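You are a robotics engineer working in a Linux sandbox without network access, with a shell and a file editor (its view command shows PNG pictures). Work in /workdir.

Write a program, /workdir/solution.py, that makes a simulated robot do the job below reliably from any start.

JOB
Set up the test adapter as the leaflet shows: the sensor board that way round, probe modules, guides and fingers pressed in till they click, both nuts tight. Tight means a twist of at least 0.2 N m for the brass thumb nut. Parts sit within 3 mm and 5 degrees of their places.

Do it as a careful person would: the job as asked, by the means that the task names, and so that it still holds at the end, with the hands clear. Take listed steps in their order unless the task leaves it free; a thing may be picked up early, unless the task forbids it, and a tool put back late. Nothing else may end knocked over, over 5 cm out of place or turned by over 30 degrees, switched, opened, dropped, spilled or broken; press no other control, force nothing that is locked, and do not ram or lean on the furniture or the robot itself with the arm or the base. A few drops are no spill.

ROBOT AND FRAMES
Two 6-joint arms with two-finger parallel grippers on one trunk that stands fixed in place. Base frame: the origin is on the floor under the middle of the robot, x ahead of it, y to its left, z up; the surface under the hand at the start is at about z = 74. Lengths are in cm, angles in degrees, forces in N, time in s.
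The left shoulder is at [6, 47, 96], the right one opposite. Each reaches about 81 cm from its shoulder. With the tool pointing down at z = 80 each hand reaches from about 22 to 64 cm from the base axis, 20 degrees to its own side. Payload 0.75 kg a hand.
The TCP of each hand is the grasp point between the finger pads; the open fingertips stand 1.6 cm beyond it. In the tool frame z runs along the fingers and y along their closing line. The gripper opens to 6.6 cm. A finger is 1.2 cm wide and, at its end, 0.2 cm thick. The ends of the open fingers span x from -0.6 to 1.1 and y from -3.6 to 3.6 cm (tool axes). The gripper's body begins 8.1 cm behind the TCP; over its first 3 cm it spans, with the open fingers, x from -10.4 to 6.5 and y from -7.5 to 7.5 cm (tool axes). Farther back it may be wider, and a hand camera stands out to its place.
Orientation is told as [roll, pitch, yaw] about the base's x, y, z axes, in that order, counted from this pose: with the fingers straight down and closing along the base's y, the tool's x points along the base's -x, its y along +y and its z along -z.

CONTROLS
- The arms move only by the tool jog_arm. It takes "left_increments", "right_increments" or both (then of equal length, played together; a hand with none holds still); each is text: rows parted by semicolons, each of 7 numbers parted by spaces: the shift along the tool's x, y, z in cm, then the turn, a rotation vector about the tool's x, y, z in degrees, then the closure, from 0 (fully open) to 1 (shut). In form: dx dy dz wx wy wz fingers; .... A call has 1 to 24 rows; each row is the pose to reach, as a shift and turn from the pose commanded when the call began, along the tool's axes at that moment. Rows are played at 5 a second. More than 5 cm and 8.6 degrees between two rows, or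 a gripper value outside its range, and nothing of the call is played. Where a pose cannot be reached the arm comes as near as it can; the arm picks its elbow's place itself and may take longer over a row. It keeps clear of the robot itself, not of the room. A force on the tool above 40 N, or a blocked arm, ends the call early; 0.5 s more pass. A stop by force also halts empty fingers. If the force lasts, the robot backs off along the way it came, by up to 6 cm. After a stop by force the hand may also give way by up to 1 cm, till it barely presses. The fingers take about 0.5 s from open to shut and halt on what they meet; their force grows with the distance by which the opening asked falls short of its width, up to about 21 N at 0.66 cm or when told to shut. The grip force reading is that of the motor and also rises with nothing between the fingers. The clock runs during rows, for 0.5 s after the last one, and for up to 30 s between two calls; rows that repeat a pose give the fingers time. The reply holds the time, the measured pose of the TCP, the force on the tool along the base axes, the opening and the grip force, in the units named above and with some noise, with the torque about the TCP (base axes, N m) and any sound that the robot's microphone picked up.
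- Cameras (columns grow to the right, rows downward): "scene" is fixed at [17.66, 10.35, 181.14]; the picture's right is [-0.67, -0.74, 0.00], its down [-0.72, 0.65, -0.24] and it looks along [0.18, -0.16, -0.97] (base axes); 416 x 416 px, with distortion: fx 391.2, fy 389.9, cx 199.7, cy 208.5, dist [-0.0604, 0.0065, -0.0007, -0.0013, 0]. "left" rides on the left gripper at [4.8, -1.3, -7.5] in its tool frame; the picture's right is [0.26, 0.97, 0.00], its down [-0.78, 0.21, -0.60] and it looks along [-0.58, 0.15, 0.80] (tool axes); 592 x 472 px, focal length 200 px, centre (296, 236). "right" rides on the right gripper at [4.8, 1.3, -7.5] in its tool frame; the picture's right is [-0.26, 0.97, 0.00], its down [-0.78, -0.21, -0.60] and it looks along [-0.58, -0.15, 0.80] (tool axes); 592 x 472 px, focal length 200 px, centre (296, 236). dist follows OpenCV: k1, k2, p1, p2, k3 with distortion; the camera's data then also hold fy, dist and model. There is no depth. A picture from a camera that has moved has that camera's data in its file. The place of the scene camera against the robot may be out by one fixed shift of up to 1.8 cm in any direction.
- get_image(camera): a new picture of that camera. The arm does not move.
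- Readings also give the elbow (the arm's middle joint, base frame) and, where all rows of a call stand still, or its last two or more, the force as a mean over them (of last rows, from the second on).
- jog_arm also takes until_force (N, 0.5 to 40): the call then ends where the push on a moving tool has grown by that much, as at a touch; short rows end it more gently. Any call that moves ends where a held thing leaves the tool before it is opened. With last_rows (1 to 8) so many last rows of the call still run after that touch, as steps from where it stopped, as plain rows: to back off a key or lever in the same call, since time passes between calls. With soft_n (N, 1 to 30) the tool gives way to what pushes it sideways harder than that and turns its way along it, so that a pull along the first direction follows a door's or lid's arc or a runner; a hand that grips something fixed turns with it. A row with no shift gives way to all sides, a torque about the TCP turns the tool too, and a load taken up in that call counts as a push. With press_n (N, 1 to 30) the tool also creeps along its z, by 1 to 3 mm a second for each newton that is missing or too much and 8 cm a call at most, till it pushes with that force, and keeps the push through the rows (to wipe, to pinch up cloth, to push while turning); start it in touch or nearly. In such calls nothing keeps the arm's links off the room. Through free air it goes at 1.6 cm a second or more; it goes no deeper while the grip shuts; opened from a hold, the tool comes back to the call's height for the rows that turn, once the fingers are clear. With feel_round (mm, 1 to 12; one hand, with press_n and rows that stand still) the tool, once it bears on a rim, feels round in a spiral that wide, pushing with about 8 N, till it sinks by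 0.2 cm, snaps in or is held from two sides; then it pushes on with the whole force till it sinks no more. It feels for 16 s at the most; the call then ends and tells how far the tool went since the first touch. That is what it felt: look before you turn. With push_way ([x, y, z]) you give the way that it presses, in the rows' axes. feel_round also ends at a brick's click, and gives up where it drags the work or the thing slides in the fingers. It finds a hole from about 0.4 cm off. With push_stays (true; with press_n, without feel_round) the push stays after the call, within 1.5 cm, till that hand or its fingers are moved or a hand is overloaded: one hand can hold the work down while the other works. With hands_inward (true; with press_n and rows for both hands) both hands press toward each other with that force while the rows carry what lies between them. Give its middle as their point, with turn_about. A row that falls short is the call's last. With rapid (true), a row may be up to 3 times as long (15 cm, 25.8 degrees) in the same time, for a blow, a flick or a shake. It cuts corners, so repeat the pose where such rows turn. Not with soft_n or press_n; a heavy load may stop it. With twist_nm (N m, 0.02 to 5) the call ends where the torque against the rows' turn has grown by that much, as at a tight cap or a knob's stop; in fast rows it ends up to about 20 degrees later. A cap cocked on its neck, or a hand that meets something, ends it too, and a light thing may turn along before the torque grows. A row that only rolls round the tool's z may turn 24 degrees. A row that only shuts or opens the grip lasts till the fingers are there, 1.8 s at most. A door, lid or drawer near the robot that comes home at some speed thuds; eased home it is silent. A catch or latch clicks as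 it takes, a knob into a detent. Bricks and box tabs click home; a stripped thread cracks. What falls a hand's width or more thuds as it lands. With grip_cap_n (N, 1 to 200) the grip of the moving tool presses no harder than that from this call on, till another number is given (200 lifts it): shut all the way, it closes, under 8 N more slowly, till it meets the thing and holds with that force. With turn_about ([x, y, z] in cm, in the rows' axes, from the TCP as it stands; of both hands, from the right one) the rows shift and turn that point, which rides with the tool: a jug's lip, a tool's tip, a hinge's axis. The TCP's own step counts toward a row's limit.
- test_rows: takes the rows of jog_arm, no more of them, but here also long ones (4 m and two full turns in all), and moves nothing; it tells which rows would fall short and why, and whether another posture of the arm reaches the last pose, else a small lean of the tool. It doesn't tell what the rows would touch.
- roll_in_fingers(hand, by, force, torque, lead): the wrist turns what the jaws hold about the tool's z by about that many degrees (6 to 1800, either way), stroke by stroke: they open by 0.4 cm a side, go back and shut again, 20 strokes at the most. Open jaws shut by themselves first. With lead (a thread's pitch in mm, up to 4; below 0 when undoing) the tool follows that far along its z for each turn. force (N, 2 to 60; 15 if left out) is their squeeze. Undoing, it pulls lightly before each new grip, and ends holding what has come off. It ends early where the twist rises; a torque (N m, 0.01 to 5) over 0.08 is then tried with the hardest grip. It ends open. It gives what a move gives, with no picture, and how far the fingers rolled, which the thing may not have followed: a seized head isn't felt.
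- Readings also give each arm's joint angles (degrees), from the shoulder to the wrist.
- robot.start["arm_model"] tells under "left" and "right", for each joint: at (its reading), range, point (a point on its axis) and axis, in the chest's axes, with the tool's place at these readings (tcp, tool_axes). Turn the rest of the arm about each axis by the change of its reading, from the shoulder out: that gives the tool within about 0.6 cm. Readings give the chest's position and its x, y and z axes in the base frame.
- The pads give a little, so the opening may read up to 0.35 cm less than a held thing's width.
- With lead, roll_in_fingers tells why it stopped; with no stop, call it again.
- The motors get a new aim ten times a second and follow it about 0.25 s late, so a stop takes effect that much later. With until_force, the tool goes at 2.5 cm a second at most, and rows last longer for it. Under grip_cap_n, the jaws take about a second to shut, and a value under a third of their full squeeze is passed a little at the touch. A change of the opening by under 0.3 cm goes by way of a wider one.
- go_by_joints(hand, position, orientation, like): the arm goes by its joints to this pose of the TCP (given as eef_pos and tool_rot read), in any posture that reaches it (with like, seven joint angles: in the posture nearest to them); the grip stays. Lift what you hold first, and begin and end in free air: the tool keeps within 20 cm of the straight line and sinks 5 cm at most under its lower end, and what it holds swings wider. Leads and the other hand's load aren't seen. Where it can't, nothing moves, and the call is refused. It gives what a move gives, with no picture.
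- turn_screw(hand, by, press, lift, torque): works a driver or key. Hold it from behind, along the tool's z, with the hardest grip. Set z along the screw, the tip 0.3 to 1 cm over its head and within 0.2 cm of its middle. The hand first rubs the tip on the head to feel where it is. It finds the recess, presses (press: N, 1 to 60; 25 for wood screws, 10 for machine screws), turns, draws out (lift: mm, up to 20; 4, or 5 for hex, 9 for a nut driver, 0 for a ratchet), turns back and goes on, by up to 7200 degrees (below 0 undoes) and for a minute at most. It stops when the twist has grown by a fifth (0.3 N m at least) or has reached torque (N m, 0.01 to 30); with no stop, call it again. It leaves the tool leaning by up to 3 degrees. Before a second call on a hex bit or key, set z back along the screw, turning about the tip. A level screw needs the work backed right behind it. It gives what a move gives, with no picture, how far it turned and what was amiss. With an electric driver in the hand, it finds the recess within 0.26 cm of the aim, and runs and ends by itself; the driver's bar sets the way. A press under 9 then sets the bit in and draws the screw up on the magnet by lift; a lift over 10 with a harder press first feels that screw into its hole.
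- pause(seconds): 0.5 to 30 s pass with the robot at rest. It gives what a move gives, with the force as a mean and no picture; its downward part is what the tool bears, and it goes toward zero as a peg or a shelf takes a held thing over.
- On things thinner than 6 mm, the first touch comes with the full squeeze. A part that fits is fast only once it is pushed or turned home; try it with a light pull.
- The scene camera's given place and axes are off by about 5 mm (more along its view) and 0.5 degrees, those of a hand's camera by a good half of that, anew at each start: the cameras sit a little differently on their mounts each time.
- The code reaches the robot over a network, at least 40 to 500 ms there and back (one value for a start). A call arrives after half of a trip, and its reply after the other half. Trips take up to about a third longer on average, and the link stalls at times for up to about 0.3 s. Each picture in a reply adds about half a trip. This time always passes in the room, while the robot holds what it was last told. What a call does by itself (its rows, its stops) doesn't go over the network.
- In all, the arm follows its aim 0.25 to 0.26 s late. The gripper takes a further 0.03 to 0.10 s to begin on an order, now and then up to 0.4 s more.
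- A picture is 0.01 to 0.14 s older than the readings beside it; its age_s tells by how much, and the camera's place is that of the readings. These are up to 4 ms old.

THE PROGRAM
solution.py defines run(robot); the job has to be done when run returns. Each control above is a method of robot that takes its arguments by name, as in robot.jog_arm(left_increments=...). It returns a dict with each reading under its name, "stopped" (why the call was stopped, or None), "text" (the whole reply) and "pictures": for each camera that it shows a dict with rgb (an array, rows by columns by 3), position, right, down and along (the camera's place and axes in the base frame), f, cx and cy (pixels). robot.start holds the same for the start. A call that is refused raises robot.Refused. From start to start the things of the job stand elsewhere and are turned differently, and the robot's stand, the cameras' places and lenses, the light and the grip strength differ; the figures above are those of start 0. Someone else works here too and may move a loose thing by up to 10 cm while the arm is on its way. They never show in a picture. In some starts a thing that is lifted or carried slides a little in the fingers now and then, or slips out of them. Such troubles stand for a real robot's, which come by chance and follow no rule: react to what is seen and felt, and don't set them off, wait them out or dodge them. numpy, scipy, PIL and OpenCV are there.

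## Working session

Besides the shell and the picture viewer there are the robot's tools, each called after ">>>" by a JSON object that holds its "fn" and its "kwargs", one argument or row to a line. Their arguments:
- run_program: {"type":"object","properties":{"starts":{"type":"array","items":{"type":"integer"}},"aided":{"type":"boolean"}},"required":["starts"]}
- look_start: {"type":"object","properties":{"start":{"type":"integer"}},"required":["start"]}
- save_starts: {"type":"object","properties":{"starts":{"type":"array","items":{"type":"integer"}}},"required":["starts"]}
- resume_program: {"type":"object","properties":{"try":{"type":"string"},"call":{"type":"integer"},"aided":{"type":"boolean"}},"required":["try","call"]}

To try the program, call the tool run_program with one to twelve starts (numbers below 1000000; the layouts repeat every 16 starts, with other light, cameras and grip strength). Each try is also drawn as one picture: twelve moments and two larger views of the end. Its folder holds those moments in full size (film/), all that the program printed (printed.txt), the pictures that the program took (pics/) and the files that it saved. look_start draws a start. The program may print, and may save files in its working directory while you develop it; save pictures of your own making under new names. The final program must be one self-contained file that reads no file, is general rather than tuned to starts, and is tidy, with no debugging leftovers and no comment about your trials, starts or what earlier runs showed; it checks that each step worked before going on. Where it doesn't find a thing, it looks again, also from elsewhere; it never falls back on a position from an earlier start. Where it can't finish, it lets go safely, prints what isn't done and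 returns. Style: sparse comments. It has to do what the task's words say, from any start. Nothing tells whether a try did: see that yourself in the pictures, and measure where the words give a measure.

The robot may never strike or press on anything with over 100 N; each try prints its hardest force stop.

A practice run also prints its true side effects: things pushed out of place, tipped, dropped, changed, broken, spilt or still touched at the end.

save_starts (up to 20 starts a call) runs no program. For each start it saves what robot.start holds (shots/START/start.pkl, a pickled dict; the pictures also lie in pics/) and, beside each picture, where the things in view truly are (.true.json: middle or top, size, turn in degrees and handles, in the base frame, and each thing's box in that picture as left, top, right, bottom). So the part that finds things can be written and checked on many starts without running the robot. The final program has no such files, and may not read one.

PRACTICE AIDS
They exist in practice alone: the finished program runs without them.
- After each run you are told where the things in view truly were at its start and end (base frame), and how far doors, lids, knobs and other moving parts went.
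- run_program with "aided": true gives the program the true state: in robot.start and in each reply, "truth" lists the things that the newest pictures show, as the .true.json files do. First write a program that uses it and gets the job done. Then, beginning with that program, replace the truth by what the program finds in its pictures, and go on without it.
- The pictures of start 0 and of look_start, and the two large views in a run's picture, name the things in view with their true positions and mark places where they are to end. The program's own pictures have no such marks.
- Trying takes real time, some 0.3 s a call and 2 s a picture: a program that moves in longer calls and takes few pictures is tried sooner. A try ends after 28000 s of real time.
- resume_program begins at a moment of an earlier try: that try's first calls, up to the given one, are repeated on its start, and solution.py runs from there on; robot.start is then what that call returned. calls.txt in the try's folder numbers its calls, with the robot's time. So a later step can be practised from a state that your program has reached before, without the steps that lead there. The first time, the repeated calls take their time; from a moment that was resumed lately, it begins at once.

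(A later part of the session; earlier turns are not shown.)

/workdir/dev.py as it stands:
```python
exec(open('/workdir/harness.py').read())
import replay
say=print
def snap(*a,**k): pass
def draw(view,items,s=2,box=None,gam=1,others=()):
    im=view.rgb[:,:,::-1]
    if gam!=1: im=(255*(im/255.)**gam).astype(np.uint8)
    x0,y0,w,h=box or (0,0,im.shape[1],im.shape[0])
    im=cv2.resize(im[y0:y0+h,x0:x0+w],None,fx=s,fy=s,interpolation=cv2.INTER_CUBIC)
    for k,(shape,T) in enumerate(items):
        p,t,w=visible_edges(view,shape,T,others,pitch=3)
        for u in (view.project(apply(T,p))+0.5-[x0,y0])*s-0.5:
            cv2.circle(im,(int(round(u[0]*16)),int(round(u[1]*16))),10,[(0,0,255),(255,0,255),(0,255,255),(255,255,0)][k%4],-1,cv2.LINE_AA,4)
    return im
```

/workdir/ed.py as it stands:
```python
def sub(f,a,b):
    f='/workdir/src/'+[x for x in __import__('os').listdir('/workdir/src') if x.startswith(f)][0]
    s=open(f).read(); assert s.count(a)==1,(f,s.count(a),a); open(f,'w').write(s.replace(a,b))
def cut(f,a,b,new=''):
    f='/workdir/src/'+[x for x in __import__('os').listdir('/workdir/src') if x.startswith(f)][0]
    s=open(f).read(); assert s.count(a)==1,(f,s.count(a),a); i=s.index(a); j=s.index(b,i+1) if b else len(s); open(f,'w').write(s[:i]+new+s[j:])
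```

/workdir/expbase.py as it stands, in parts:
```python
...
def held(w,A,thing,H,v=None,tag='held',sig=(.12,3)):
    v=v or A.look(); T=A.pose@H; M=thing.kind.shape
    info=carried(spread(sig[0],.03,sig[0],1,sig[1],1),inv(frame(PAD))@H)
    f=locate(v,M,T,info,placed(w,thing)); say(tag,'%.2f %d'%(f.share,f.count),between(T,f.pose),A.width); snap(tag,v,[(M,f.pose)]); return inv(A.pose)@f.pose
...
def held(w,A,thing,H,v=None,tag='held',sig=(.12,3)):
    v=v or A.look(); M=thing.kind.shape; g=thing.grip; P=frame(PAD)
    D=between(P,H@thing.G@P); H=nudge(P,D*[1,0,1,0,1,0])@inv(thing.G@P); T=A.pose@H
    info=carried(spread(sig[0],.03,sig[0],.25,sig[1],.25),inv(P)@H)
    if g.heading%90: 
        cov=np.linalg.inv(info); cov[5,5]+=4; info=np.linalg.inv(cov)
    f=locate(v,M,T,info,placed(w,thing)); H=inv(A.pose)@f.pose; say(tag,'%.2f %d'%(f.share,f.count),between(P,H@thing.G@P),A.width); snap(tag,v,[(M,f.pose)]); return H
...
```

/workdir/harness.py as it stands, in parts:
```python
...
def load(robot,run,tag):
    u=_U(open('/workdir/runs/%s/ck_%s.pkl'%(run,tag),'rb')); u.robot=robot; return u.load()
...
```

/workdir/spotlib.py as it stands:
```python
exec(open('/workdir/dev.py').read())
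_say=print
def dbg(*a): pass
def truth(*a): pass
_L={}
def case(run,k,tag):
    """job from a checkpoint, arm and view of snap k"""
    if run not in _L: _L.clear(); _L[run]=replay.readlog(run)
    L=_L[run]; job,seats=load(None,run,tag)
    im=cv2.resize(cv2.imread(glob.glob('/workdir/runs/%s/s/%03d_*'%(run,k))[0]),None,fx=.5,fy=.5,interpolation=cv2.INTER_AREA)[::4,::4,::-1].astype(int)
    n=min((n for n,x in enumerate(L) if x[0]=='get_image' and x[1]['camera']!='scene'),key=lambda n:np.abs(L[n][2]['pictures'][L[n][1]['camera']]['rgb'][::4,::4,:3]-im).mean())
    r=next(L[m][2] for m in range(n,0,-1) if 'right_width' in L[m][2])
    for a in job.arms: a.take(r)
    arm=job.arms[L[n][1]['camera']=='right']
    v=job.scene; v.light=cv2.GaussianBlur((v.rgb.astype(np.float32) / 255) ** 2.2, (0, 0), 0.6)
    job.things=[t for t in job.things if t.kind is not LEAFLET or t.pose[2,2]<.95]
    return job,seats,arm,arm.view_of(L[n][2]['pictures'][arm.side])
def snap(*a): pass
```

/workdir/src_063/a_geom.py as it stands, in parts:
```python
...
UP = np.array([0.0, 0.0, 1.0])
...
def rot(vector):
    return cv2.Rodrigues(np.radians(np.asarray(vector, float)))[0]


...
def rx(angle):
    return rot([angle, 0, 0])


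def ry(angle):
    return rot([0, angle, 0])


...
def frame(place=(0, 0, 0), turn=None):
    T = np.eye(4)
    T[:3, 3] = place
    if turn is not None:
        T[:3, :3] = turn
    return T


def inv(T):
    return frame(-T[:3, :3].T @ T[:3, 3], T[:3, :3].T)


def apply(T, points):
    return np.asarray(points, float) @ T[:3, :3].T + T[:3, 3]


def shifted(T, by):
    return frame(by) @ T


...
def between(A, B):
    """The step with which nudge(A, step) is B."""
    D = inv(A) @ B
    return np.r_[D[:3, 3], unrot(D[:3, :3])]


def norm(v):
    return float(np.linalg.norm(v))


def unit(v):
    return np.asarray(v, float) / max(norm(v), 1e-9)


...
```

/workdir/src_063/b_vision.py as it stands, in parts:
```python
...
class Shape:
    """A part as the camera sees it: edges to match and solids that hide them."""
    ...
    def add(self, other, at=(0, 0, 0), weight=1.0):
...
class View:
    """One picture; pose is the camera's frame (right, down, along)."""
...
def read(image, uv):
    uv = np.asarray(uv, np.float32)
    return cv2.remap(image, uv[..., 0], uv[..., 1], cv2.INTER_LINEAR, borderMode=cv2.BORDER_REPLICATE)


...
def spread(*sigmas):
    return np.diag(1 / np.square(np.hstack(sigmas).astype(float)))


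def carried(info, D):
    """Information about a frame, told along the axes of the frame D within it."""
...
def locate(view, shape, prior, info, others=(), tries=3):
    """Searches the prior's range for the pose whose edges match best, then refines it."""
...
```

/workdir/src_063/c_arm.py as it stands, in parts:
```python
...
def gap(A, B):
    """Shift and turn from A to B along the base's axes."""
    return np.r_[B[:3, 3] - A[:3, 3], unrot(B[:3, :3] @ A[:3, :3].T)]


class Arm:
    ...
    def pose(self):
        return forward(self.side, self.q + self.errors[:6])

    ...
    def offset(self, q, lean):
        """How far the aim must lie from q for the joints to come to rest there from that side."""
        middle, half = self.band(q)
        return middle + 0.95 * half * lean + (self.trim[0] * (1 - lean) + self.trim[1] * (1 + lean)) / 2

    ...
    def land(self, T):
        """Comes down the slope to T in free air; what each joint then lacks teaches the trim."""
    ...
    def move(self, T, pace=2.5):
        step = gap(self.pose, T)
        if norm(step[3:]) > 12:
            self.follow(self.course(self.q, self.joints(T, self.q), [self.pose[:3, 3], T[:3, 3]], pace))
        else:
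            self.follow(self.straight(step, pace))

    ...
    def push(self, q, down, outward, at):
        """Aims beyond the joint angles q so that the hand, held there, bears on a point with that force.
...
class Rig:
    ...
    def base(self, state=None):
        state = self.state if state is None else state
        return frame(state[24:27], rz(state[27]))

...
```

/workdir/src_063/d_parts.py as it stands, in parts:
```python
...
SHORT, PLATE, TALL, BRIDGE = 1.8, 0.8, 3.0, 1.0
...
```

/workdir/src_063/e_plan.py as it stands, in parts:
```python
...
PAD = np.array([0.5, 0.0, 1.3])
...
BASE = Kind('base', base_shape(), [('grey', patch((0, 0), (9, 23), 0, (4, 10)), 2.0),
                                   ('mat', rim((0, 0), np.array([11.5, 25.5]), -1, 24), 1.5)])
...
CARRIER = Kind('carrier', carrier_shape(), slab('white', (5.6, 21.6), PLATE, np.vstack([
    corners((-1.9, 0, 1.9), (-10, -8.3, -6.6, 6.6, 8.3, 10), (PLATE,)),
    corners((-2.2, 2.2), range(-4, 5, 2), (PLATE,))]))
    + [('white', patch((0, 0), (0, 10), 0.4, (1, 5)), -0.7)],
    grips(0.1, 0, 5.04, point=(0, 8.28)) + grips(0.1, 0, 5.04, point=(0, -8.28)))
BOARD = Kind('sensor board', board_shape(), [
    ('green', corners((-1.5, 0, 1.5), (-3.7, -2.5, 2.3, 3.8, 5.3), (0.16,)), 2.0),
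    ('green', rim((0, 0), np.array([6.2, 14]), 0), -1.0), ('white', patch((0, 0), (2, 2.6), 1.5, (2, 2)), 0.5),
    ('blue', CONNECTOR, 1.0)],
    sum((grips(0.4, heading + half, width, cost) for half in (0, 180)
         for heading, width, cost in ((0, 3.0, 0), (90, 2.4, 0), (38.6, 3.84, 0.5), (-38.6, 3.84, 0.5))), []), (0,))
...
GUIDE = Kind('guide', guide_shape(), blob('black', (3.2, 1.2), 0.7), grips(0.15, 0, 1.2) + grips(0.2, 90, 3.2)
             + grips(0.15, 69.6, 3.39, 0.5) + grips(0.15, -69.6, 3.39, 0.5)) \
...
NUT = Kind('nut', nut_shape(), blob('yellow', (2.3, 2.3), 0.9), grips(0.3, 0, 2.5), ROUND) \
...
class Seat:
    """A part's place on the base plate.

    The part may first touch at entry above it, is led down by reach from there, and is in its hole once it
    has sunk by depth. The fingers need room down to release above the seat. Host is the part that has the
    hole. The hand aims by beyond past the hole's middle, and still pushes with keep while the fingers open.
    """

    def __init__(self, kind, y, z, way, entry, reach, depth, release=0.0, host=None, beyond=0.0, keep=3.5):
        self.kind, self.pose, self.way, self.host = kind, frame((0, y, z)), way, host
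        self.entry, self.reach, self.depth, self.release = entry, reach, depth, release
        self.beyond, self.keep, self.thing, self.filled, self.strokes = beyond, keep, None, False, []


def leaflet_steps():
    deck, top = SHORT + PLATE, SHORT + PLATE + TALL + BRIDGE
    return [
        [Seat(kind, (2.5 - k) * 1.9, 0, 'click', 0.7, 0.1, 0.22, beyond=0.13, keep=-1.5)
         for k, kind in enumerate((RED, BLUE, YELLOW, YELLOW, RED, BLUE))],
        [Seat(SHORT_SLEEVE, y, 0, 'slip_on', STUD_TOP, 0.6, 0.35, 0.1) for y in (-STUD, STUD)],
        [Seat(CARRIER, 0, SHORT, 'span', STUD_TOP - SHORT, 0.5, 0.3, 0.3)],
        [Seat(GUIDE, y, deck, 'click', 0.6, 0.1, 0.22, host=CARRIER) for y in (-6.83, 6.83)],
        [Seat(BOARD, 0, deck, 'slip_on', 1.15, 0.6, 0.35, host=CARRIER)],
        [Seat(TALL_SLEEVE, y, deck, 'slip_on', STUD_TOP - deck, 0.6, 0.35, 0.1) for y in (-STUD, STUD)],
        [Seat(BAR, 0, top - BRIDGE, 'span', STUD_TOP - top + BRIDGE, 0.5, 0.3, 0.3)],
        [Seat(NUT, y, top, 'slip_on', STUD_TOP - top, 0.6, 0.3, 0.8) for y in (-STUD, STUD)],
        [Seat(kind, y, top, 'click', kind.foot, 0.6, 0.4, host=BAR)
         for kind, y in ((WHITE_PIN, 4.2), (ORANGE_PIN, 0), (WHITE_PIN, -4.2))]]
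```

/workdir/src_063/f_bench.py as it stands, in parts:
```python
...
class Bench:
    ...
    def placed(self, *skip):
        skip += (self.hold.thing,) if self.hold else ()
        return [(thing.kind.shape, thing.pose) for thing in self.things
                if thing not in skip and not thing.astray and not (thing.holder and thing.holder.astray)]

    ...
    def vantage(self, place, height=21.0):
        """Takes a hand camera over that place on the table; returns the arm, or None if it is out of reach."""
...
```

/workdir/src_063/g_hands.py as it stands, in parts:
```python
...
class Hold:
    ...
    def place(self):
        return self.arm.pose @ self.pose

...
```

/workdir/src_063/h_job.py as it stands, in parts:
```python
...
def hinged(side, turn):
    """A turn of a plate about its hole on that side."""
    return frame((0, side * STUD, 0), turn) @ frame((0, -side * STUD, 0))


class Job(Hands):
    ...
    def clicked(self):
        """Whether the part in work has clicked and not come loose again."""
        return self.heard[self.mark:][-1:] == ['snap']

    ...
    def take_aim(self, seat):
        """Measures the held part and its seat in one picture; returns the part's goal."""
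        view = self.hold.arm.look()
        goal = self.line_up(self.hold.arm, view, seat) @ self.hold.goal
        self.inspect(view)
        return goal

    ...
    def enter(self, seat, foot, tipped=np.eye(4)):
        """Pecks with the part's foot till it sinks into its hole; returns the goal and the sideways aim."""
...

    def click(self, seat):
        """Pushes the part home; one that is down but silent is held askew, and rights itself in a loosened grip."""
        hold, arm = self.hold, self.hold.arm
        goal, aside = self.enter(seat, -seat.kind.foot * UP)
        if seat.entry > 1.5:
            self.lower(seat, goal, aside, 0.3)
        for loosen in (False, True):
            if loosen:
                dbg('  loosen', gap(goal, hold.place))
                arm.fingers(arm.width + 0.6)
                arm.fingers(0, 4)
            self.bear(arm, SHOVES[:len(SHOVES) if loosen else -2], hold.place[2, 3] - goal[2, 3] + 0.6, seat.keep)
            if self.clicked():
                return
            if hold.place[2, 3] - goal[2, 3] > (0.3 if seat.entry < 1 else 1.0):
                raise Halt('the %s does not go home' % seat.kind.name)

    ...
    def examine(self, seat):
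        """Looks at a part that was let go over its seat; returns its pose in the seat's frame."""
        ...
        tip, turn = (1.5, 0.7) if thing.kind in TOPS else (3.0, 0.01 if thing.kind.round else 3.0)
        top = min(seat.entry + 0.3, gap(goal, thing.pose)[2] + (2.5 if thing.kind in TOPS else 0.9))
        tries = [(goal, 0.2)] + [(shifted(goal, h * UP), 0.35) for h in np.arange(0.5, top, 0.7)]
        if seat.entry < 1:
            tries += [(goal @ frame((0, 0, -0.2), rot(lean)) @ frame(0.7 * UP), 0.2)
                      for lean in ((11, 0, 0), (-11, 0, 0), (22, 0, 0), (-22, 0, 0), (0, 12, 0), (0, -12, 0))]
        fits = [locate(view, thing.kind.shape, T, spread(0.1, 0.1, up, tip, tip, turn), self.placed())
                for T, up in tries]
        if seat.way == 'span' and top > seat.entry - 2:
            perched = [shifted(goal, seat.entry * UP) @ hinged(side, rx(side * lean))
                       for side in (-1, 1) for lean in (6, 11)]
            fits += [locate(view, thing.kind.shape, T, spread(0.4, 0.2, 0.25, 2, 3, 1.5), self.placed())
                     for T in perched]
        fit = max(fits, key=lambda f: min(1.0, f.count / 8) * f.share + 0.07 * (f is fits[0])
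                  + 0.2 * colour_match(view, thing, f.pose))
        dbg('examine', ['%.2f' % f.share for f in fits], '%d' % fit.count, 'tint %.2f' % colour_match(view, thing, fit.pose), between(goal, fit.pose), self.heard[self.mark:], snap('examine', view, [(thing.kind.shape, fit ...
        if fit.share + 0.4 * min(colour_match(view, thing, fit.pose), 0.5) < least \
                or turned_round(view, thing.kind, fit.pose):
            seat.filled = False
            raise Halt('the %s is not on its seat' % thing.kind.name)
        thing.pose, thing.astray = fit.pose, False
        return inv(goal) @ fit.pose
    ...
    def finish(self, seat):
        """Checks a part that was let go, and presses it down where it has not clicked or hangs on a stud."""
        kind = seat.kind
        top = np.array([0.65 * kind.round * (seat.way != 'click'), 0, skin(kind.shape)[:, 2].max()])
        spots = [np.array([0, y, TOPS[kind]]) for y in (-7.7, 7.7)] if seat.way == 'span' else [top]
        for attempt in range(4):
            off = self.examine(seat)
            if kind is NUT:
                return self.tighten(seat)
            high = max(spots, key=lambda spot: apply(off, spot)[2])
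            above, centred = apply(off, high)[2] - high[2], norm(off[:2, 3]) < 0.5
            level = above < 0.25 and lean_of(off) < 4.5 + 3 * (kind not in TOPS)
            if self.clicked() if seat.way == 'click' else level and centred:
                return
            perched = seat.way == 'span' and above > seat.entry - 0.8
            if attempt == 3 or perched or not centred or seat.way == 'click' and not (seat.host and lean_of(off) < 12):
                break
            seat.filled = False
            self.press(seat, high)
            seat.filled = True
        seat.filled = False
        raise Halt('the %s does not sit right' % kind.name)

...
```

```bash
cd /workdir; cat > t79.py <<'E'
import pickle,glob,sys,re
import numpy as np
rows={0:[],1:[],2:[]}
num=lambda s:np.array([float(v) for v in s.split()])
for d in sorted(sum((glob.glob('runs/%s*'%a) for a in sys.argv[1:]),[])):
    txt=re.sub(r'[ ]+',' ',open(d+'/out.txt').read())
    L=[]; f=open(d+'/log.pkl','rb')
    try:
        while len(L)<260:
            x=pickle.load(f); x[2].pop('pictures',None); L.append(x)
    except EOFError: pass
    snaps=[n for n,x in enumerate(L) if 'snap' in str(x[2].get('heard'))]
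    for s in re.split(r'===== ',txt)[1:]:
        m=re.match(r'\w+ probe module \[ ?0\. ([-\d.]+)',s)
        if not m or 'snap' not in s: continue
        k=round(2.5-float(m.group(1))/1.9)
        if k>1 or k>=len(snaps): continue
        n=snaps[k]
        def tr(x): return [(t['centre'][1]-.55+1.9*k,t['tilt']) for t in x[2].get('truth') or [] if 'module' in t['name'] and abs(t['centre'][0]-58.5)<.6 and abs(t['centre'][1]-.55+1.9*k)<.7]
        pre=next(tr(x) for x in L[n::-1] if x[0]=='get_image'); post=next((tr(x) for x in L[n:] if x[0]=='get_image'),None)
        if not pre or not post: continue
        sl=re.findall(r'slant ([-\d.]+)',s)[-1]; land=num(re.findall(r'land \(.*?\) \[(.*?)\]',s)[-1]); push=re.findall(r'push .*?\[(.*?)\]',s)
        seen=num(re.findall(r'seen \[(.*?)\]',s)[-1]); held=num(re.findall(r'held .*?\[(.*?)\]',s)[-1]); b=num(re.findall(r'bear .*?\[(.*?)\] \[',s.split('loosen')[0])[-1])
        q=L[n][2]['right_joint angles']
        rows[k].append('%s el%.0f sl%5s land %.2f push %.2f,%.2f(%d) seen %.2f piv %5.1f | bear %.2f,%.2f | pre %.2f T%d post %.2f T%d'%(d[-3:],q[3],sl,land[1],*(num(push[-1])[1:] if push else (0,0)),len(push),seen[1],held[4],b[1],b[2],*pre[0],*post[0]))
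for k in (0,1): print('slot',k); print('\n'.join(rows[k]))
E
timeout 280 python3 t79.py 059_start30 060_start32 061_start4
```

```text
slot 0
300 el50 sl 0.11 land 0.07 push 0.02,-0.20(5) seen 0.15 piv  -1.9 | bear -0.23,-0.46 | pre -0.05 T2 post -0.15 T6
301 el48 sl 0.10 land 0.14 push -0.03,-0.19(5) seen 0.09 piv  -2.3 | bear -0.29,-0.39 | pre -0.05 T1 post -0.15 T6
302 el51 sl 0.12 land 0.18 push 0.17,-0.24(19) seen 0.27 piv  -0.6 | bear -0.08,-0.38 | pre -0.05 T2 post -0.05 T4
303 el46 sl 0.11 land 0.10 push 0.07,-0.23(1) seen 0.11 piv  -0.6 | bear -0.22,-0.54 | pre -0.05 T1 post -0.05 T4
304 el48 sl 0.12 land 0.17 push 0.10,-0.27(5) seen 0.10 piv  -0.3 | bear -0.05,-0.28 | pre 0.05 T2 post -0.05 T1
305 el50 sl 0.11 land 0.14 push 0.12,-0.24(4) seen 0.13 piv  -0.7 | bear -0.11,-0.37 | pre 0.05 T1 post -0.05 T2
306 el49 sl 0.12 land 0.13 push 0.07,-0.22(3) seen 0.19 piv  -3.5 | bear -0.14,-0.34 | pre -0.05 T3 post -0.15 T6
307 el48 sl 0.10 land 0.09 push 0.07,-0.28(3) seen 0.15 piv  -1.9 | bear -0.17,-0.43 | pre 0.05 T1 post -0.05 T2
308 el49 sl 0.10 land 0.16 push 0.05,-0.23(5) seen 0.10 piv  -1.2 | bear -0.25,-0.51 | pre -0.05 T2 post -0.15 T6
309 el50 sl 0.11 land 0.09 push 0.06,-0.25(2) seen 0.25 piv  -3.3 | bear -0.10,-0.57 | pre -0.15 T4 post -0.15 T6
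320 el49 sl 0.13 land -0.07 push -0.08,-0.32(2) seen 0.14 piv  -3.6 | bear -0.13,-0.35 | pre -0.05 T3 post -0.15 T6
321 el51 sl 0.11 land 0.13 push 0.11,-0.16(5) seen 0.14 piv  -0.8 | bear -0.26,-0.43 | pre 0.05 T1 post -0.15 T5
322 el51 sl 0.12 land 0.03 push -0.04,-0.32(2) seen 0.20 piv  -6.1 | bear -0.14,-0.24 | pre -0.15 T4 post -0.15 T7
323 el48 sl 0.11 land 0.06 push 0.08,-0.24(1) seen 0.13 piv   0.1 | bear -0.37,-0.52 | pre 0.05 T1 post -0.15 T6
324 el49 sl 0.10 land 0.11 push 0.14,-0.24(2) seen 0.13 piv  -1.0 | bear -0.23,-0.47 | pre 0.05 T1 post -0.15 T4
325 el47 sl 0.10 land 0.02 push -0.02,-0.29(5) seen 0.08 piv  -2.5 | bear -0.13,-0.39 | pre -0.05 T2 post -0.15 T5
326 el46 sl 0.11 land 0.11 push 0.17,-0.32(2) seen 0.24 piv  -1.0 | bear -0.04,-0.43 | pre -0.15 T5 post -0.15 T5
328 el49 sl 0.10 land 0.17 push -0.04,-0.31(5) seen 0.07 piv  -3.5 | bear -0.12,-0.34 | pre -0.05 T2 post -0.15 T5
329 el46 sl 0.08 land 0.25 push 0.07,-0.27(4) seen 0.18 piv  -2.9 | bear -0.23,-0.48 | pre -0.05 T1 post -0.15 T6
412 el48 sl 0.10 land 0.09 push 0.11,-0.29(1) seen 0.14 piv  -2.0 | bear -0.16,-0.44 | pre -0.05 T0 post -0.05 T4
413 el47 sl 0.10 land 0.10 push 0.06,-0.22(2) seen 0.09 piv  -1.0 | bear -0.21,-0.49 | pre -0.05 T2 post -0.15 T5
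414 el46 sl 0.10 land 0.07 push -0.04,-0.30(2) seen 0.12 piv  -3.7 | bear -0.15,-0.41 | pre -0.05 T1 post -0.15 T5
415 el54 sl 0.13 land 0.20 push 0.06,-0.18(5) seen 0.23 piv  -3.8 | bear -0.09,-0.44 | pre -0.15 T4 post -0.15 T7
416 el49 sl 0.13 land 0.09 push 0.03,-0.25(3) seen 0.24 piv  -3.9 | bear -0.16,-0.41 | pre -0.05 T3 post -0.15 T6
417 el52 sl 0.11 land 0.15 push 0.12,-0.23(4) seen 0.11 piv  -1.9 | bear -0.14,-0.48 | pre -0.05 T2 post -0.15 T5
418 el51 sl 0.13 land 0.11 push 0.08,-0.22(4) seen 0.27 piv  -4.6 | bear -0.14,-0.44 | pre -0.15 T4 post -0.15 T8
419 el47 sl 0.10 land 0.18 push 0.12,-0.23(4) seen 0.10 piv  -0.6 | bear -0.14,-0.51 | pre 0.05 T2 post -0.05 T1
420 el49 sl 0.10 land 0.09 push -0.21,-0.28(4) seen 0.05 piv  -5.2 | bear -0.17,-0.39 | pre -0.15 T5 post -0.25 T9
421 el48 sl 0.10 land 0.08 push -0.00,-0.24(5) seen 0.26 piv  -6.4 | bear -0.14,-0.49 | pre -0.15 T5 post -0.15 T7
slot 1
300 el50 sl 0.09 land 0.17 push 0.16,-0.24(4) seen 0.17 piv  -0.9 | bear -0.25,-0.42 | pre 0.05 T3 post -0.05 T1
301 el49 sl 0.09 land 0.06 push 0.04,-0.32(4) seen 0.12 piv  -2.2 | bear -0.07,-0.25 | pre 0.05 T1 post -0.05 T0
302 el48 sl 0.08 land 0.18 push 0.12,-0.31(7) seen 0.22 piv  -3.4 | bear -0.10,-0.31 | pre -0.05 T2 post -0.15 T5
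303 el47 sl 0.09 land -0.01 push 0.02,-0.26(4) seen 0.14 piv  -2.5 | bear -0.20,-0.48 | pre -0.05 T1 post -0.05 T4
304 el51 sl 0.11 land 0.08 push -0.02,-0.14(5) seen 0.11 piv  -2.9 | bear -0.22,-0.41 | pre -0.05 T0 post -0.15 T6
305 el50 sl 0.09 land 0.17 push 0.03,-0.22(4) seen 0.13 piv  -2.5 | bear -0.16,-0.49 | pre -0.05 T1 post -0.05 T4
306 el46 sl 0.08 land 0.16 push 0.16,-0.28(2) seen 0.26 piv  -1.1 | bear -0.06,-0.40 | pre 0.05 T1 post -0.05 T1
307 el51 sl 0.09 land 0.11 push 0.03,-0.24(4) seen 0.12 piv  -1.6 | bear -0.25,-0.47 | pre -0.05 T1 post -0.15 T6
308 el50 sl 0.08 land 0.12 push 0.12,-0.22(1) seen 0.15 piv  -1.3 | bear -0.10,-0.55 | pre 0.05 T1 post -0.05 T2
309 el51 sl 0.09 land 0.02 push -0.05,-0.33(4) seen 0.17 piv  -4.7 | bear -0.27,-0.60 | pre -0.15 T5 post -0.15 T7
320 el50 sl 0.10 land 0.09 push -0.07,-0.32(4) seen 0.12 piv  -3.9 | bear -0.11,-0.29 | pre -0.05 T2 post -0.15 T4
321 el50 sl 0.08 land 0.01 push -0.07,-0.27(4) seen 0.09 piv  -4.3 | bear -0.16,-0.45 | pre -0.05 T4 post -0.15 T7
322 el47 sl 0.09 land 0.03 push 0.06,-0.33(2) seen 0.11 piv  -1.4 | bear -0.05,-0.33 | pre -0.05 T1 post -0.05 T1
323 el49 sl 0.09 land 0.10 push 0.08,-0.23(1) seen 0.13 piv   0.5 | bear -0.25,-0.55 | pre 0.05 T1 post -0.05 T3
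324 el49 sl 0.08 land 0.10 push 0.05,-0.31(2) seen 0.11 piv  -2.9 | bear -0.13,-0.40 | pre -0.05 T0 post -0.05 T3
325 el46 sl 0.08 land 0.11 push 0.10,-0.25(3) seen 0.12 piv  -1.8 | bear -0.23,-0.48 | pre 0.05 T3 post -0.05 T3
326 el48 sl 0.08 land 0.05 push -0.07,-0.35(4) seen 0.24 piv  -5.0 | bear -0.07,-0.27 | pre -0.05 T3 post -0.05 T4
328 el50 sl 0.09 land 0.00 push -0.04,-0.27(2) seen 0.09 piv  -3.8 | bear -0.11,-0.39 | pre -0.05 T2 post -0.15 T5
329 el52 sl 0.09 land 0.14 push 0.14,-0.23(1) seen 0.15 piv  -0.8 | bear -0.20,-0.51 | pre 0.05 T2 post -0.05 T4
412 el51 sl 0.08 land 0.10 push 0.09,-0.22(2) seen 0.12 piv  -3.0 | bear -0.21,-0.47 | pre 0.05 T2 post -0.05 T3
413 el49 sl 0.09 land 0.08 push 0.08,-0.24(2) seen 0.12 piv  -1.1 | bear -0.16,-0.49 | pre 0.05 T1 post -0.05 T2
414 el46 sl 0.09 land 0.10 push 0.06,-0.29(2) seen 0.14 piv  -2.0 | bear -0.18,-0.45 | pre -0.05 T1 post -0.15 T5
415 el49 sl 0.08 land 0.06 push 0.02,-0.25(3) seen 0.22 piv  -2.8 | bear -0.11,-0.36 | pre -0.05 T1 post -0.15 T4
416 el49 sl 0.10 land 0.13 push 0.13,-0.30(3) seen 0.27 piv  -2.7 | bear -0.05,-0.46 | pre -0.05 T1 post -0.05 T1
417 el51 sl 0.08 land 0.20 push 0.12,-0.25(3) seen 0.20 piv  -3.6 | bear -0.09,-0.55 | pre -0.05 T2 post -0.05 T3
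418 el46 sl 0.08 land 0.07 push 0.03,-0.27(3) seen 0.17 piv  -4.2 | bear -0.08,-0.37 | pre -0.05 T3 post -0.15 T5
419 el48 sl 0.08 land 0.04 push 0.01,-0.29(2) seen 0.13 piv  -3.8 | bear -0.18,-0.42 | pre -0.05 T1 post -0.15 T5
420 el47 sl 0.08 land 0.15 push 0.11,-0.23(2) seen 0.14 piv  -1.6 | bear -0.23,-0.47 | pre 0.05 T2 post -0.05 T3
421 el50 sl 0.09 land 0.19 push 0.13,-0.23(4) seen 0.24 piv  -3.2 | bear -0.17,-0.38 | pre -0.05 T3 post -0.15 T7
```

```bash
cd /workdir; cat > t80.py <<'E'
import pickle,sys
for d in sys.argv[1:]:
    f=open('runs/'+d+'/log.pkl','rb'); n=0; prev={}; print(d,end=': ')
    try:
        while n<420:
            x=pickle.load(f); n+=1
            if x[2].get('heard'): print('<%s@%d>'%(x[2]['heard'],n-1),end=' ')
            if x[0]!='get_image': continue
            for t in x[2].get('truth') or []:
                k=round((.55-t['centre'][1])/1.9)
                if 'module' in t['name'] and abs(t['centre'][0]-58.5)<.6 and k in(0,1) and t['centre'][2]<77.4:
                    s=t.get('tilt')
                    if s!=prev.get(k): print('%d:m%d=%s(y%.1f z%.1f)'%(n-1,k,s,t['centre'][1],t['centre'][2]),end=' ')
                    prev[k]=s
    except EOFError: pass
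    print()
E
python3 t80.py 059_start304 059_start307 060_start321 061_start420 061_start421 061_start418
```

```text
059_start304: <snap@55> 59:m0=1(y0.5 z77.1) <snap@89> 93:m1=6(y-1.5 z77.2) <snap@114> 118:m1=3(y-1.4 z77.2) <snap@139> <snap@170> <snap@201> 288:m0=3(y0.5 z77.1) <snap@309> <snap@354> 
059_start307: <snap@55> 59:m0=2(y0.5 z77.1) <snap@90> 94:m1=6(y-1.5 z77.2) <snap@116> 120:m1=1(y-1.4 z77.2) <snap@142> <snap@168> <snap@197> <snap@315> 
060_start321: <snap@55> 59:m0=5(y0.4 z77.2) <snap@85> 89:m1=7(y-1.5 z77.2) <snap@135> 139:m1=2(y-1.4 z77.2) <snap@170> <snap@198> <snap@223> <snap@337> <snap@365> 414:m0=4(y0.4 z77.2) 
061_start420: <snap@69> 73:m0=9(y0.3 z77.2) 96:m0=8(y0.3 z77.2) <snap@100> 104:m0=5(y0.4 z77.2) 104:m1=3(y-1.4 z77.1) <snap@126> 130:m1=1(y-1.4 z77.1) <snap@159> <snap@189> <snap@220> <snap@351> <snap@396> <pop@398> <snap@410> 
061_start421: <snap@65> 69:m0=7(y0.4 z77.2) <snap@101> 105:m1=7(y-1.5 z77.2) <snap@130> 134:m1=1(y-1.3 z77.2) <snap@161> <snap@190> <snap@223> <snap@347> <snap@392> 
061_start418: <snap@112> 116:m0=8(y0.4 z77.2) <snap@142> 146:m0=7(y0.4 z77.2) 146:m1=5(y-1.5 z77.2) <snap@175> 179:m1=1(y-1.4 z77.2) <snap@206> <snap@238> <snap@269> <snap@391> 
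```

```bash
cd /workdir; cat > e30.py <<'E'
from ed import *
sub('e_','''    hole. The hand aims by beyond past the hole's middle, and still pushes with keep while the fingers open.
    """

    def __init__(self, kind, y, z, way, entry, reach, depth, release=0.0, host=None, beyond=0.0, keep=3.5):
''','''    hole. As the hand sinks on an arc, it aims by beyond past the hole's middle and leans the part away by lean.
    It still pushes with keep while the fingers open.
    """

    def __init__(self, kind, y, z, way, entry, reach, depth, release=0.0, host=None, beyond=0.0, lean=0.0, keep=3.5):
''')
sub('e_','''        self.beyond, self.keep, self.thing, self.filled, self.strokes = beyond, keep, None, False, []
''','''        self.beyond, self.lean, self.keep = beyond, lean, keep
        self.thing, self.filled, self.strokes = None, False, []
''')
sub('e_','beyond=0.13, keep=-1.5','beyond=0.13, lean=4.5, keep=-1.5')
cut('h_','    def click(self, seat):','        if seat.entry > 1.5:','''    def straighten(self, seat):
        """Stands a part upright that has clicked in at a lean, by leading its top over its foot."""
        hold, arm = self.hold, self.hold.arm
        for _ in range(3):
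            goal = self.take_aim(seat)
            lean = gap(goal, hold.place)[3:] * [1, 1, 0]
            dbg('  straighten', lean, self.offset(goal, apply(inv(hold.pose), PAD)), arm.reply[arm.side + '_ft_force'])
            if norm(lean) < 2.5:
                return
            top = apply(inv(hold.pose), PAD)[2] * UP
            arm.move(shifted(arm.pose, -np.cross(np.radians(lean), top)), 0.3)

    def click(self, seat):
        """Pushes the part home; one that is down but silent is held askew, and rights itself in a loosened grip."""
        hold, arm = self.hold, self.hold.arm
        foot, ahead = -seat.kind.foot * UP, unit(hold.grip.pose[:3, 2] * [1, 1, 0])
        lean = seat.lean * abs(ahead[1]) * np.cross(UP, ahead)
        goal, aside = self.enter(seat, foot, frame(foot, rot(lean)) @ frame(-foot))
''')
sub('h_','''            if self.clicked():
                return
            if hold.place[2, 3] - goal[2, 3] > (0.3''','''            if self.clicked():
                return self.straighten(seat) if norm(lean) > 1 else None
            if hold.place[2, 3] - goal[2, 3] > (0.3''')
cut('h_','''        if seat.way == 'span' and top > seat.entry - 2:''','''        fit = max(fits,''','''        perched = []
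        if thing.kind is BOARD:
            perched = [goal @ frame((side * 0.45, 0, 0.23), ry(-6 * side)) for side in (-1, 1)]
        elif seat.way == 'span' and top > seat.entry - 2:
            perched = [shifted(goal, seat.entry * UP) @ hinged(side, rx(side * lean))
                       for side in (-1, 1) for lean in (6, 11)]
        play = (0.2, 0.1, 0.04, 0.5, 0.7, 0.7) if thing.kind is BOARD else (0.4, 0.2, 0.25, 2, 3, 1.5)
        fits += [locate(view, thing.kind.shape, T, spread(*play), self.placed()) for T in perched]
''')
sub('h_','''            off = self.examine(seat)
            if kind is NUT:''','''            if kind is BOARD:  # only from above does it show whether it rides on a rib of the carrier
                self.vantage(seat.thing.pose[:2, 3], 21.0)
            off = self.examine(seat)
            if kind is NUT:''')
sub('h_','''            perched = seat.way == 'span' and above > seat.entry - 0.8
''','''            perched = kind is BOARD or seat.way == 'span' and above > seat.entry - 0.8
''')
E
python3 e30.py; cat > t81.py <<'E'
exec(open('/workdir/spotlib.py').read())
import json
def dbg(*a):
    if a and a[0]=='examine': print('   ',*a[1:5])
# a picture of the built run: place the known stack by a free fit, then try the board's poses
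job,seats=load(None,'061_start416','s10'); seat=seats[11]
B=job.rig.base(); stack=Shape().add(BASE.shape).add(CARRIER.shape,(0,0,SHORT))
for y in(-6.83,6.83): stack.add(GUIDE.shape,(0,y,2.6))
for k in ('545_left','572_right','581_right','588_right','603_left','608_left','616_left'):
    p=json.load(open('runs/063_start1009/pics/%s.json'%k)); p['rgb']=cv2.imread('runs/063_start1009/pics/%s.png'%k)[:,:,::-1]
    v=View(p); dark=cv2.morphologyEx((v.rgb.max(2)<60).astype(np.uint8),cv2.MORPH_OPEN,np.ones((15,15),np.uint8)); v.free[cv2.dilate(dark,np.ones((9,9),np.uint8))>0]=0
    T=B; best=None
    for s in (1,1,.5,.25,.1):
        info=carried(spread([.6*s]*3,[4*s]*3),inv(v.pose)@T)
        f=max((locate(v,stack,T,info*m,[(BOARD.shape,T@seat.pose)],6) for m in(1,.5,2)),key=lambda f:f.share*min(f.count,120)); T=f.pose
    oth=[(BASE.shape,T),(CARRIER.shape,T@frame((0,0,SHORT)))]+[(GUIDE.shape,T@frame((0,y,2.6))) for y in(-6.83,6.83)]
    goal=T@seat.pose
    fits=[locate(v,BOARD.shape,goal,spread(.1,.1,.2,1.5,1.5,.7),oth),locate(v,BOARD.shape,shifted(goal,.5*UP),spread(.1,.1,.35,1.5,1.5,.7),oth)]+[locate(v,BOARD.shape,goal@frame((s*.45,0,.23),ry(-6*s)),spread(.2,.1,.04,.5,.7,.7),oth) for s in(-1,1)]
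    print(k,'stack %.2f n%d'%(f.share,f.count)); 
    for g in fits: print('    %.2f n%d'%(g.share,g.count),between(goal,g.pose))
E
timeout 200 python3 t81.py
```

```text
545_left stack 0.61 n163
    0.56 n67 [-0.13 -0.15  0.04 -0.3   1.43 -0.12]
    0.60 n73 [-0.19 -0.12  0.08 -0.34  1.47 -0.1 ]
    0.66 n112 [-0.55  0.04  0.21  0.05  5.03  0.67]
    0.47 n55 [-0.3  -0.04  0.11 -0.2  -5.33  0.38]
572_right stack 0.78 n282
    0.72 n66 [-0.15  0.07  0.08 -0.24 -0.71 -0.15]
    0.73 n68 [-0.18  0.06  0.15 -0.01 -0.51 -0.07]
    0.85 n104 [-0.51  0.    0.24 -0.17  5.95  1.26]
    0.67 n63 [-0.06  0.06  0.17 -0.07 -5.86 -0.05]
581_right stack 0.73 n244
    0.63 n54 [-0.14  0.09  0.07 -0.58 -0.48 -0.1 ]
    0.67 n58 [-0.18  0.07  0.16 -0.3  -0.26  0.03]
    0.82 n97 [-0.51  0.02  0.25 -0.17  5.92  1.13]
    0.59 n50 [-0.28  0.1   0.15 -0.13 -5.74  0.03]
588_right stack 0.72 n209
    0.58 n32 [-0.11  0.09  0.11 -0.21 -0.18 -0.44]
    0.61 n34 [-0.14  0.07  0.18  0.11 -0.24 -0.36]
    0.77 n75 [-0.49  0.01  0.24 -0.21  6.15  1.23]
    0.49 n23 [ 0.07  0.08  0.19 -0.05 -6.11 -0.26]
603_left stack 0.70 n214
    0.60 n45 [-0.09 -0.05  0.05 -0.22  0.4  -0.1 ]
    0.55 n42 [-0.19 -0.01  0.15  0.06 -0.39 -0.26]
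    0.78 n77 [-0.51  0.03  0.23  0.05  5.82  1.11]
    0.51 n49 [ 0.45  0.01  0.23  0.03 -6.13 -0.13]
608_left stack 0.69 n221
    0.59 n46 [-0.09 -0.06  0.05  0.08  1.09  0.05]
    0.50 n39 [-0.16  0.    0.07 -0.27 -0.29 -0.27]
    0.81 n83 [-0.51  0.06  0.22  0.1   5.87  1.11]
    0.49 n46 [ 0.42 -0.03  0.23  0.01 -5.94 -0.03]
616_left stack 0.66 n193
    0.52 n22 [-0.06 -0.05  0.11 -0.96  0.81  0.18]
    0.52 n23 [-0.09 -0.01  0.16 -0.91  0.84  0.23]
    0.66 n44 [-0.52  0.01  0.23 -0.11  5.93  0.62]
    0.36 n18 [ 0.48  0.01  0.23 -0.14 -5.93  0.44]
```

```bash
cd /workdir && ls && cat e30.py && cat exp.py | head -30
```

```text
aims.py
build.py
calib.py
collect.py
crops.py
dev.py
e1.py
e10.py
e11.py
e12.py
e13.py
e14.py
e15.py
e16.py
e17.py
e18.py
e19.py
e2.py
e20.py
e21.py
e22.py
e23.py
e24.py
e25.py
e26.py
e27.py
e28.py
e29.py
e3.py
e30.py
e4.py
e5.py
e6.py
e7.py
e8.py
e9.py
ed.py
exp.py
exp_mod1.py
expbase.py
fric.pkl
harness.py
kdata.pkl
kin.py
ld.py
lint.py
mod.sh
mont.py
o.sh
ortho.py
pics
pics.py
probe_lib.py
refit.py
replay.py
rig0.pkl
runs
scenes.pkl
sec.sh
seen.py
shots
sm.sh
solution.py
solution_046.py
solution_063.py
solution_dev.py
spotlib.py
spots.py
src
src_035
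src_038
src_039
src_041
src_043
src_050
src_052
src_054
src_058
src_059
src_060
src_061
src_062
src_063
src_old
start0
t1.py
t10.py
t11.py
t12.py
t13.py
t14.py
t15.py
t16.py
t17.py
t18.py
t19.py
t2.py
t20.py
t21.py
t22.py
t23.py
t24.py
t25.py
t26.py
t27.py
t28.py
t29.py
t3.py
t30.py
t31.py
t32.py
t33.py
t34.py
t35.py
t36.py
t37.py
t38.py
t39.py
t4.py
t40.py
t41.py
t42.py
t43.py
t44.py
t45.py
t46.py
t47.py
t48.py
t49.py
t5.py
t50.py
t51.py
t52.py
t53.py
t54.py
t55.py
t56.py
t57.py
t58.py
t59.py
t6.py
t60.py
t61.py
t62.py
t63.py
t64.py
t65.py
t66.py
t67.py
t68.py
t69.py
t7.py
t70.py
t71.py
t72.py
t73.py
t74.py
t75.py
t76.py
t77.py
t78.py
t79.py
t8.py
t80.py
t81.py
t9.py
v
from ed import *
sub('e_','''    hole. The hand aims by beyond past the hole's middle, and still pushes with keep while the fingers open.
    """

    def __init__(self, kind, y, z, way, entry, reach, depth, release=0.0, host=None, beyond=0.0, keep=3.5):
''','''    hole. As the hand sinks on an arc, it aims by beyond past the hole's middle and leans the part away by lean.
    It still pushes with keep while the fingers open.
    """

    def __init__(self, kind, y, z, way, entry, reach, depth, release=0.0, host=None, beyond=0.0, lean=0.0, keep=3.5):
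''')
sub('e_','''        self.beyond, self.keep, self.thing, self.filled, self.strokes = beyond, keep, None, False, []
''','''        self.beyond, self.lean, self.keep = beyond, lean, keep
        self.thing, self.filled, self.strokes = None, False, []
''')
sub('e_','beyond=0.13, keep=-1.5','beyond=0.13, lean=4.5, keep=-1.5')
cut('h_','    def click(self, seat):','        if seat.entry > 1.5:','''    def straighten(self, seat):
        """Stands a part upright that has clicked in at a lean, by leading its top over its foot."""
        hold, arm = self.hold, self.hold.arm
        for _ in range(3):
            goal = self.take_aim(seat)
            lean = gap(goal, hold.place)[3:] * [1, 1, 0]
            dbg('  straighten', lean, self.offset(goal, apply(inv(hold.pose), PAD)), arm.reply[arm.side + '_ft_force'])
            if norm(lean) < 2.5:
                return
            top = apply(inv(hold.pose), PAD)[2] * UP
            arm.move(shifted(arm.pose, -np.cross(np.radians(lean), top)), 0.3)

    def click(self, seat):
        """Pushes the part home; one that is down but silent is held askew, and rights itself in a loosened grip."""
        hold, arm = self.hold, self.hold.arm
        foot, ahead = -seat.kind.foot * UP, unit(hold.grip.pose[:3, 2] * [1, 1, 0])
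        lean = seat.lean * abs(ahead[1]) * np.cross(UP, ahead)
        goal, aside = self.enter(seat, foot, frame(foot, rot(lean)) @ frame(-foot))
''')
sub('h_','''            if self.clicked():
                return
            if hold.place[2, 3] - goal[2, 3] > (0.3''','''            if self.clicked():
                return self.straighten(seat) if norm(lean) > 1 else None
            if hold.place[2, 3] - goal[2, 3] > (0.3''')
cut('h_','''        if seat.way == 'span' and top > seat.entry - 2:''','''        fit = max(fits,''','''        perched = []
        if thing.kind is BOARD:
            perched = [goal @ frame((side * 0.45, 0, 0.23), ry(-6 * side)) for side in (-1, 1)]
        elif seat.way == 'span' and top > seat.entry - 2:
            perched = [shifted(goal, seat.entry * UP) @ hinged(side, rx(side * lean))
                       for side in (-1, 1) for lean in (6, 11)]
        play = (0.2, 0.1, 0.04, 0.5, 0.7, 0.7) if thing.kind is BOARD else (0.4, 0.2, 0.25, 2, 3, 1.5)
        fits += [locate(view, thing.kind.shape, T, spread(*play), self.placed()) for T in perched]
''')
sub('h_','''            off = self.examine(seat)
            if kind is NUT:''','''            if kind is BOARD:  # only from above does it show whether it rides on a rib of the carrier
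                self.vantage(seat.thing.pose[:2, 3], 21.0)
            off = self.examine(seat)
            if kind is NUT:''')
sub('h_','''            perched = seat.way == 'span' and above > seat.entry - 0.8
''','''            perched = kind is BOARD or seat.way == 'span' and above > seat.entry - 0.8
''')
def run(robot):
    robot=Spy(robot); last=[robot.start]
    print(robot.start['text'][:900])
    P0=pose_read(robot.start,'right')
    def step(tag,d=(0,0,0),w=(0,0,0),g=1,n=2):
        R=pose_read(last[0],'right')[:3,:3]
        rows=';'.join(' '.join('%.4f'%v for v in np.r_[R.T@np.array(d,float)*k/n,R.T@np.array(w,float)*k/n,g]) for k in range(1,n+1))
        r=last[0]=robot.jog_arm(right_increments=rows,turn_about=PAD.tolist())
        print(tag,gap(P0,pose_read(r,'right')),r['right_ft_force'],r['right_width'],r.get('heard'),r['stopped'])
    def look():
        r=robot.get_image(camera='right'); print(r.get('heard'),[(t['name'],t['centre'],t.get('tilt'),t.get('yaw')) for t in r['truth'] if any(k in t['name'] for k in('finger','board','bar','module'))])
    look()
    for k in range(9):
        step('down',(0,0,-.2))
        if last[0]['right_ft_force'][2]>16: break
    look()
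    for d in ((0,.4,0),(0,-.4,0),(0,-.4,0),(0,.4,0),(.4,0,0),(-.4,0,0),(-.4,0,0),(.4,0,0)): step('side %s'%(d,),d)
    look()
    for w in ((4,0,0),(-4,0,0),(-4,0,0),(4,0,0),(0,4,0),(0,-4,0),(0,-4,0),(0,4,0)): step('tilt %s'%(w,),w=w)
    look()
    for k in range(5):
        step('down',(0,0,-.25))
        if last[0]['right_ft_force'][2]>28: break
    look()
    for k in range(10): step('up',(0,0,.4))
    look()
```

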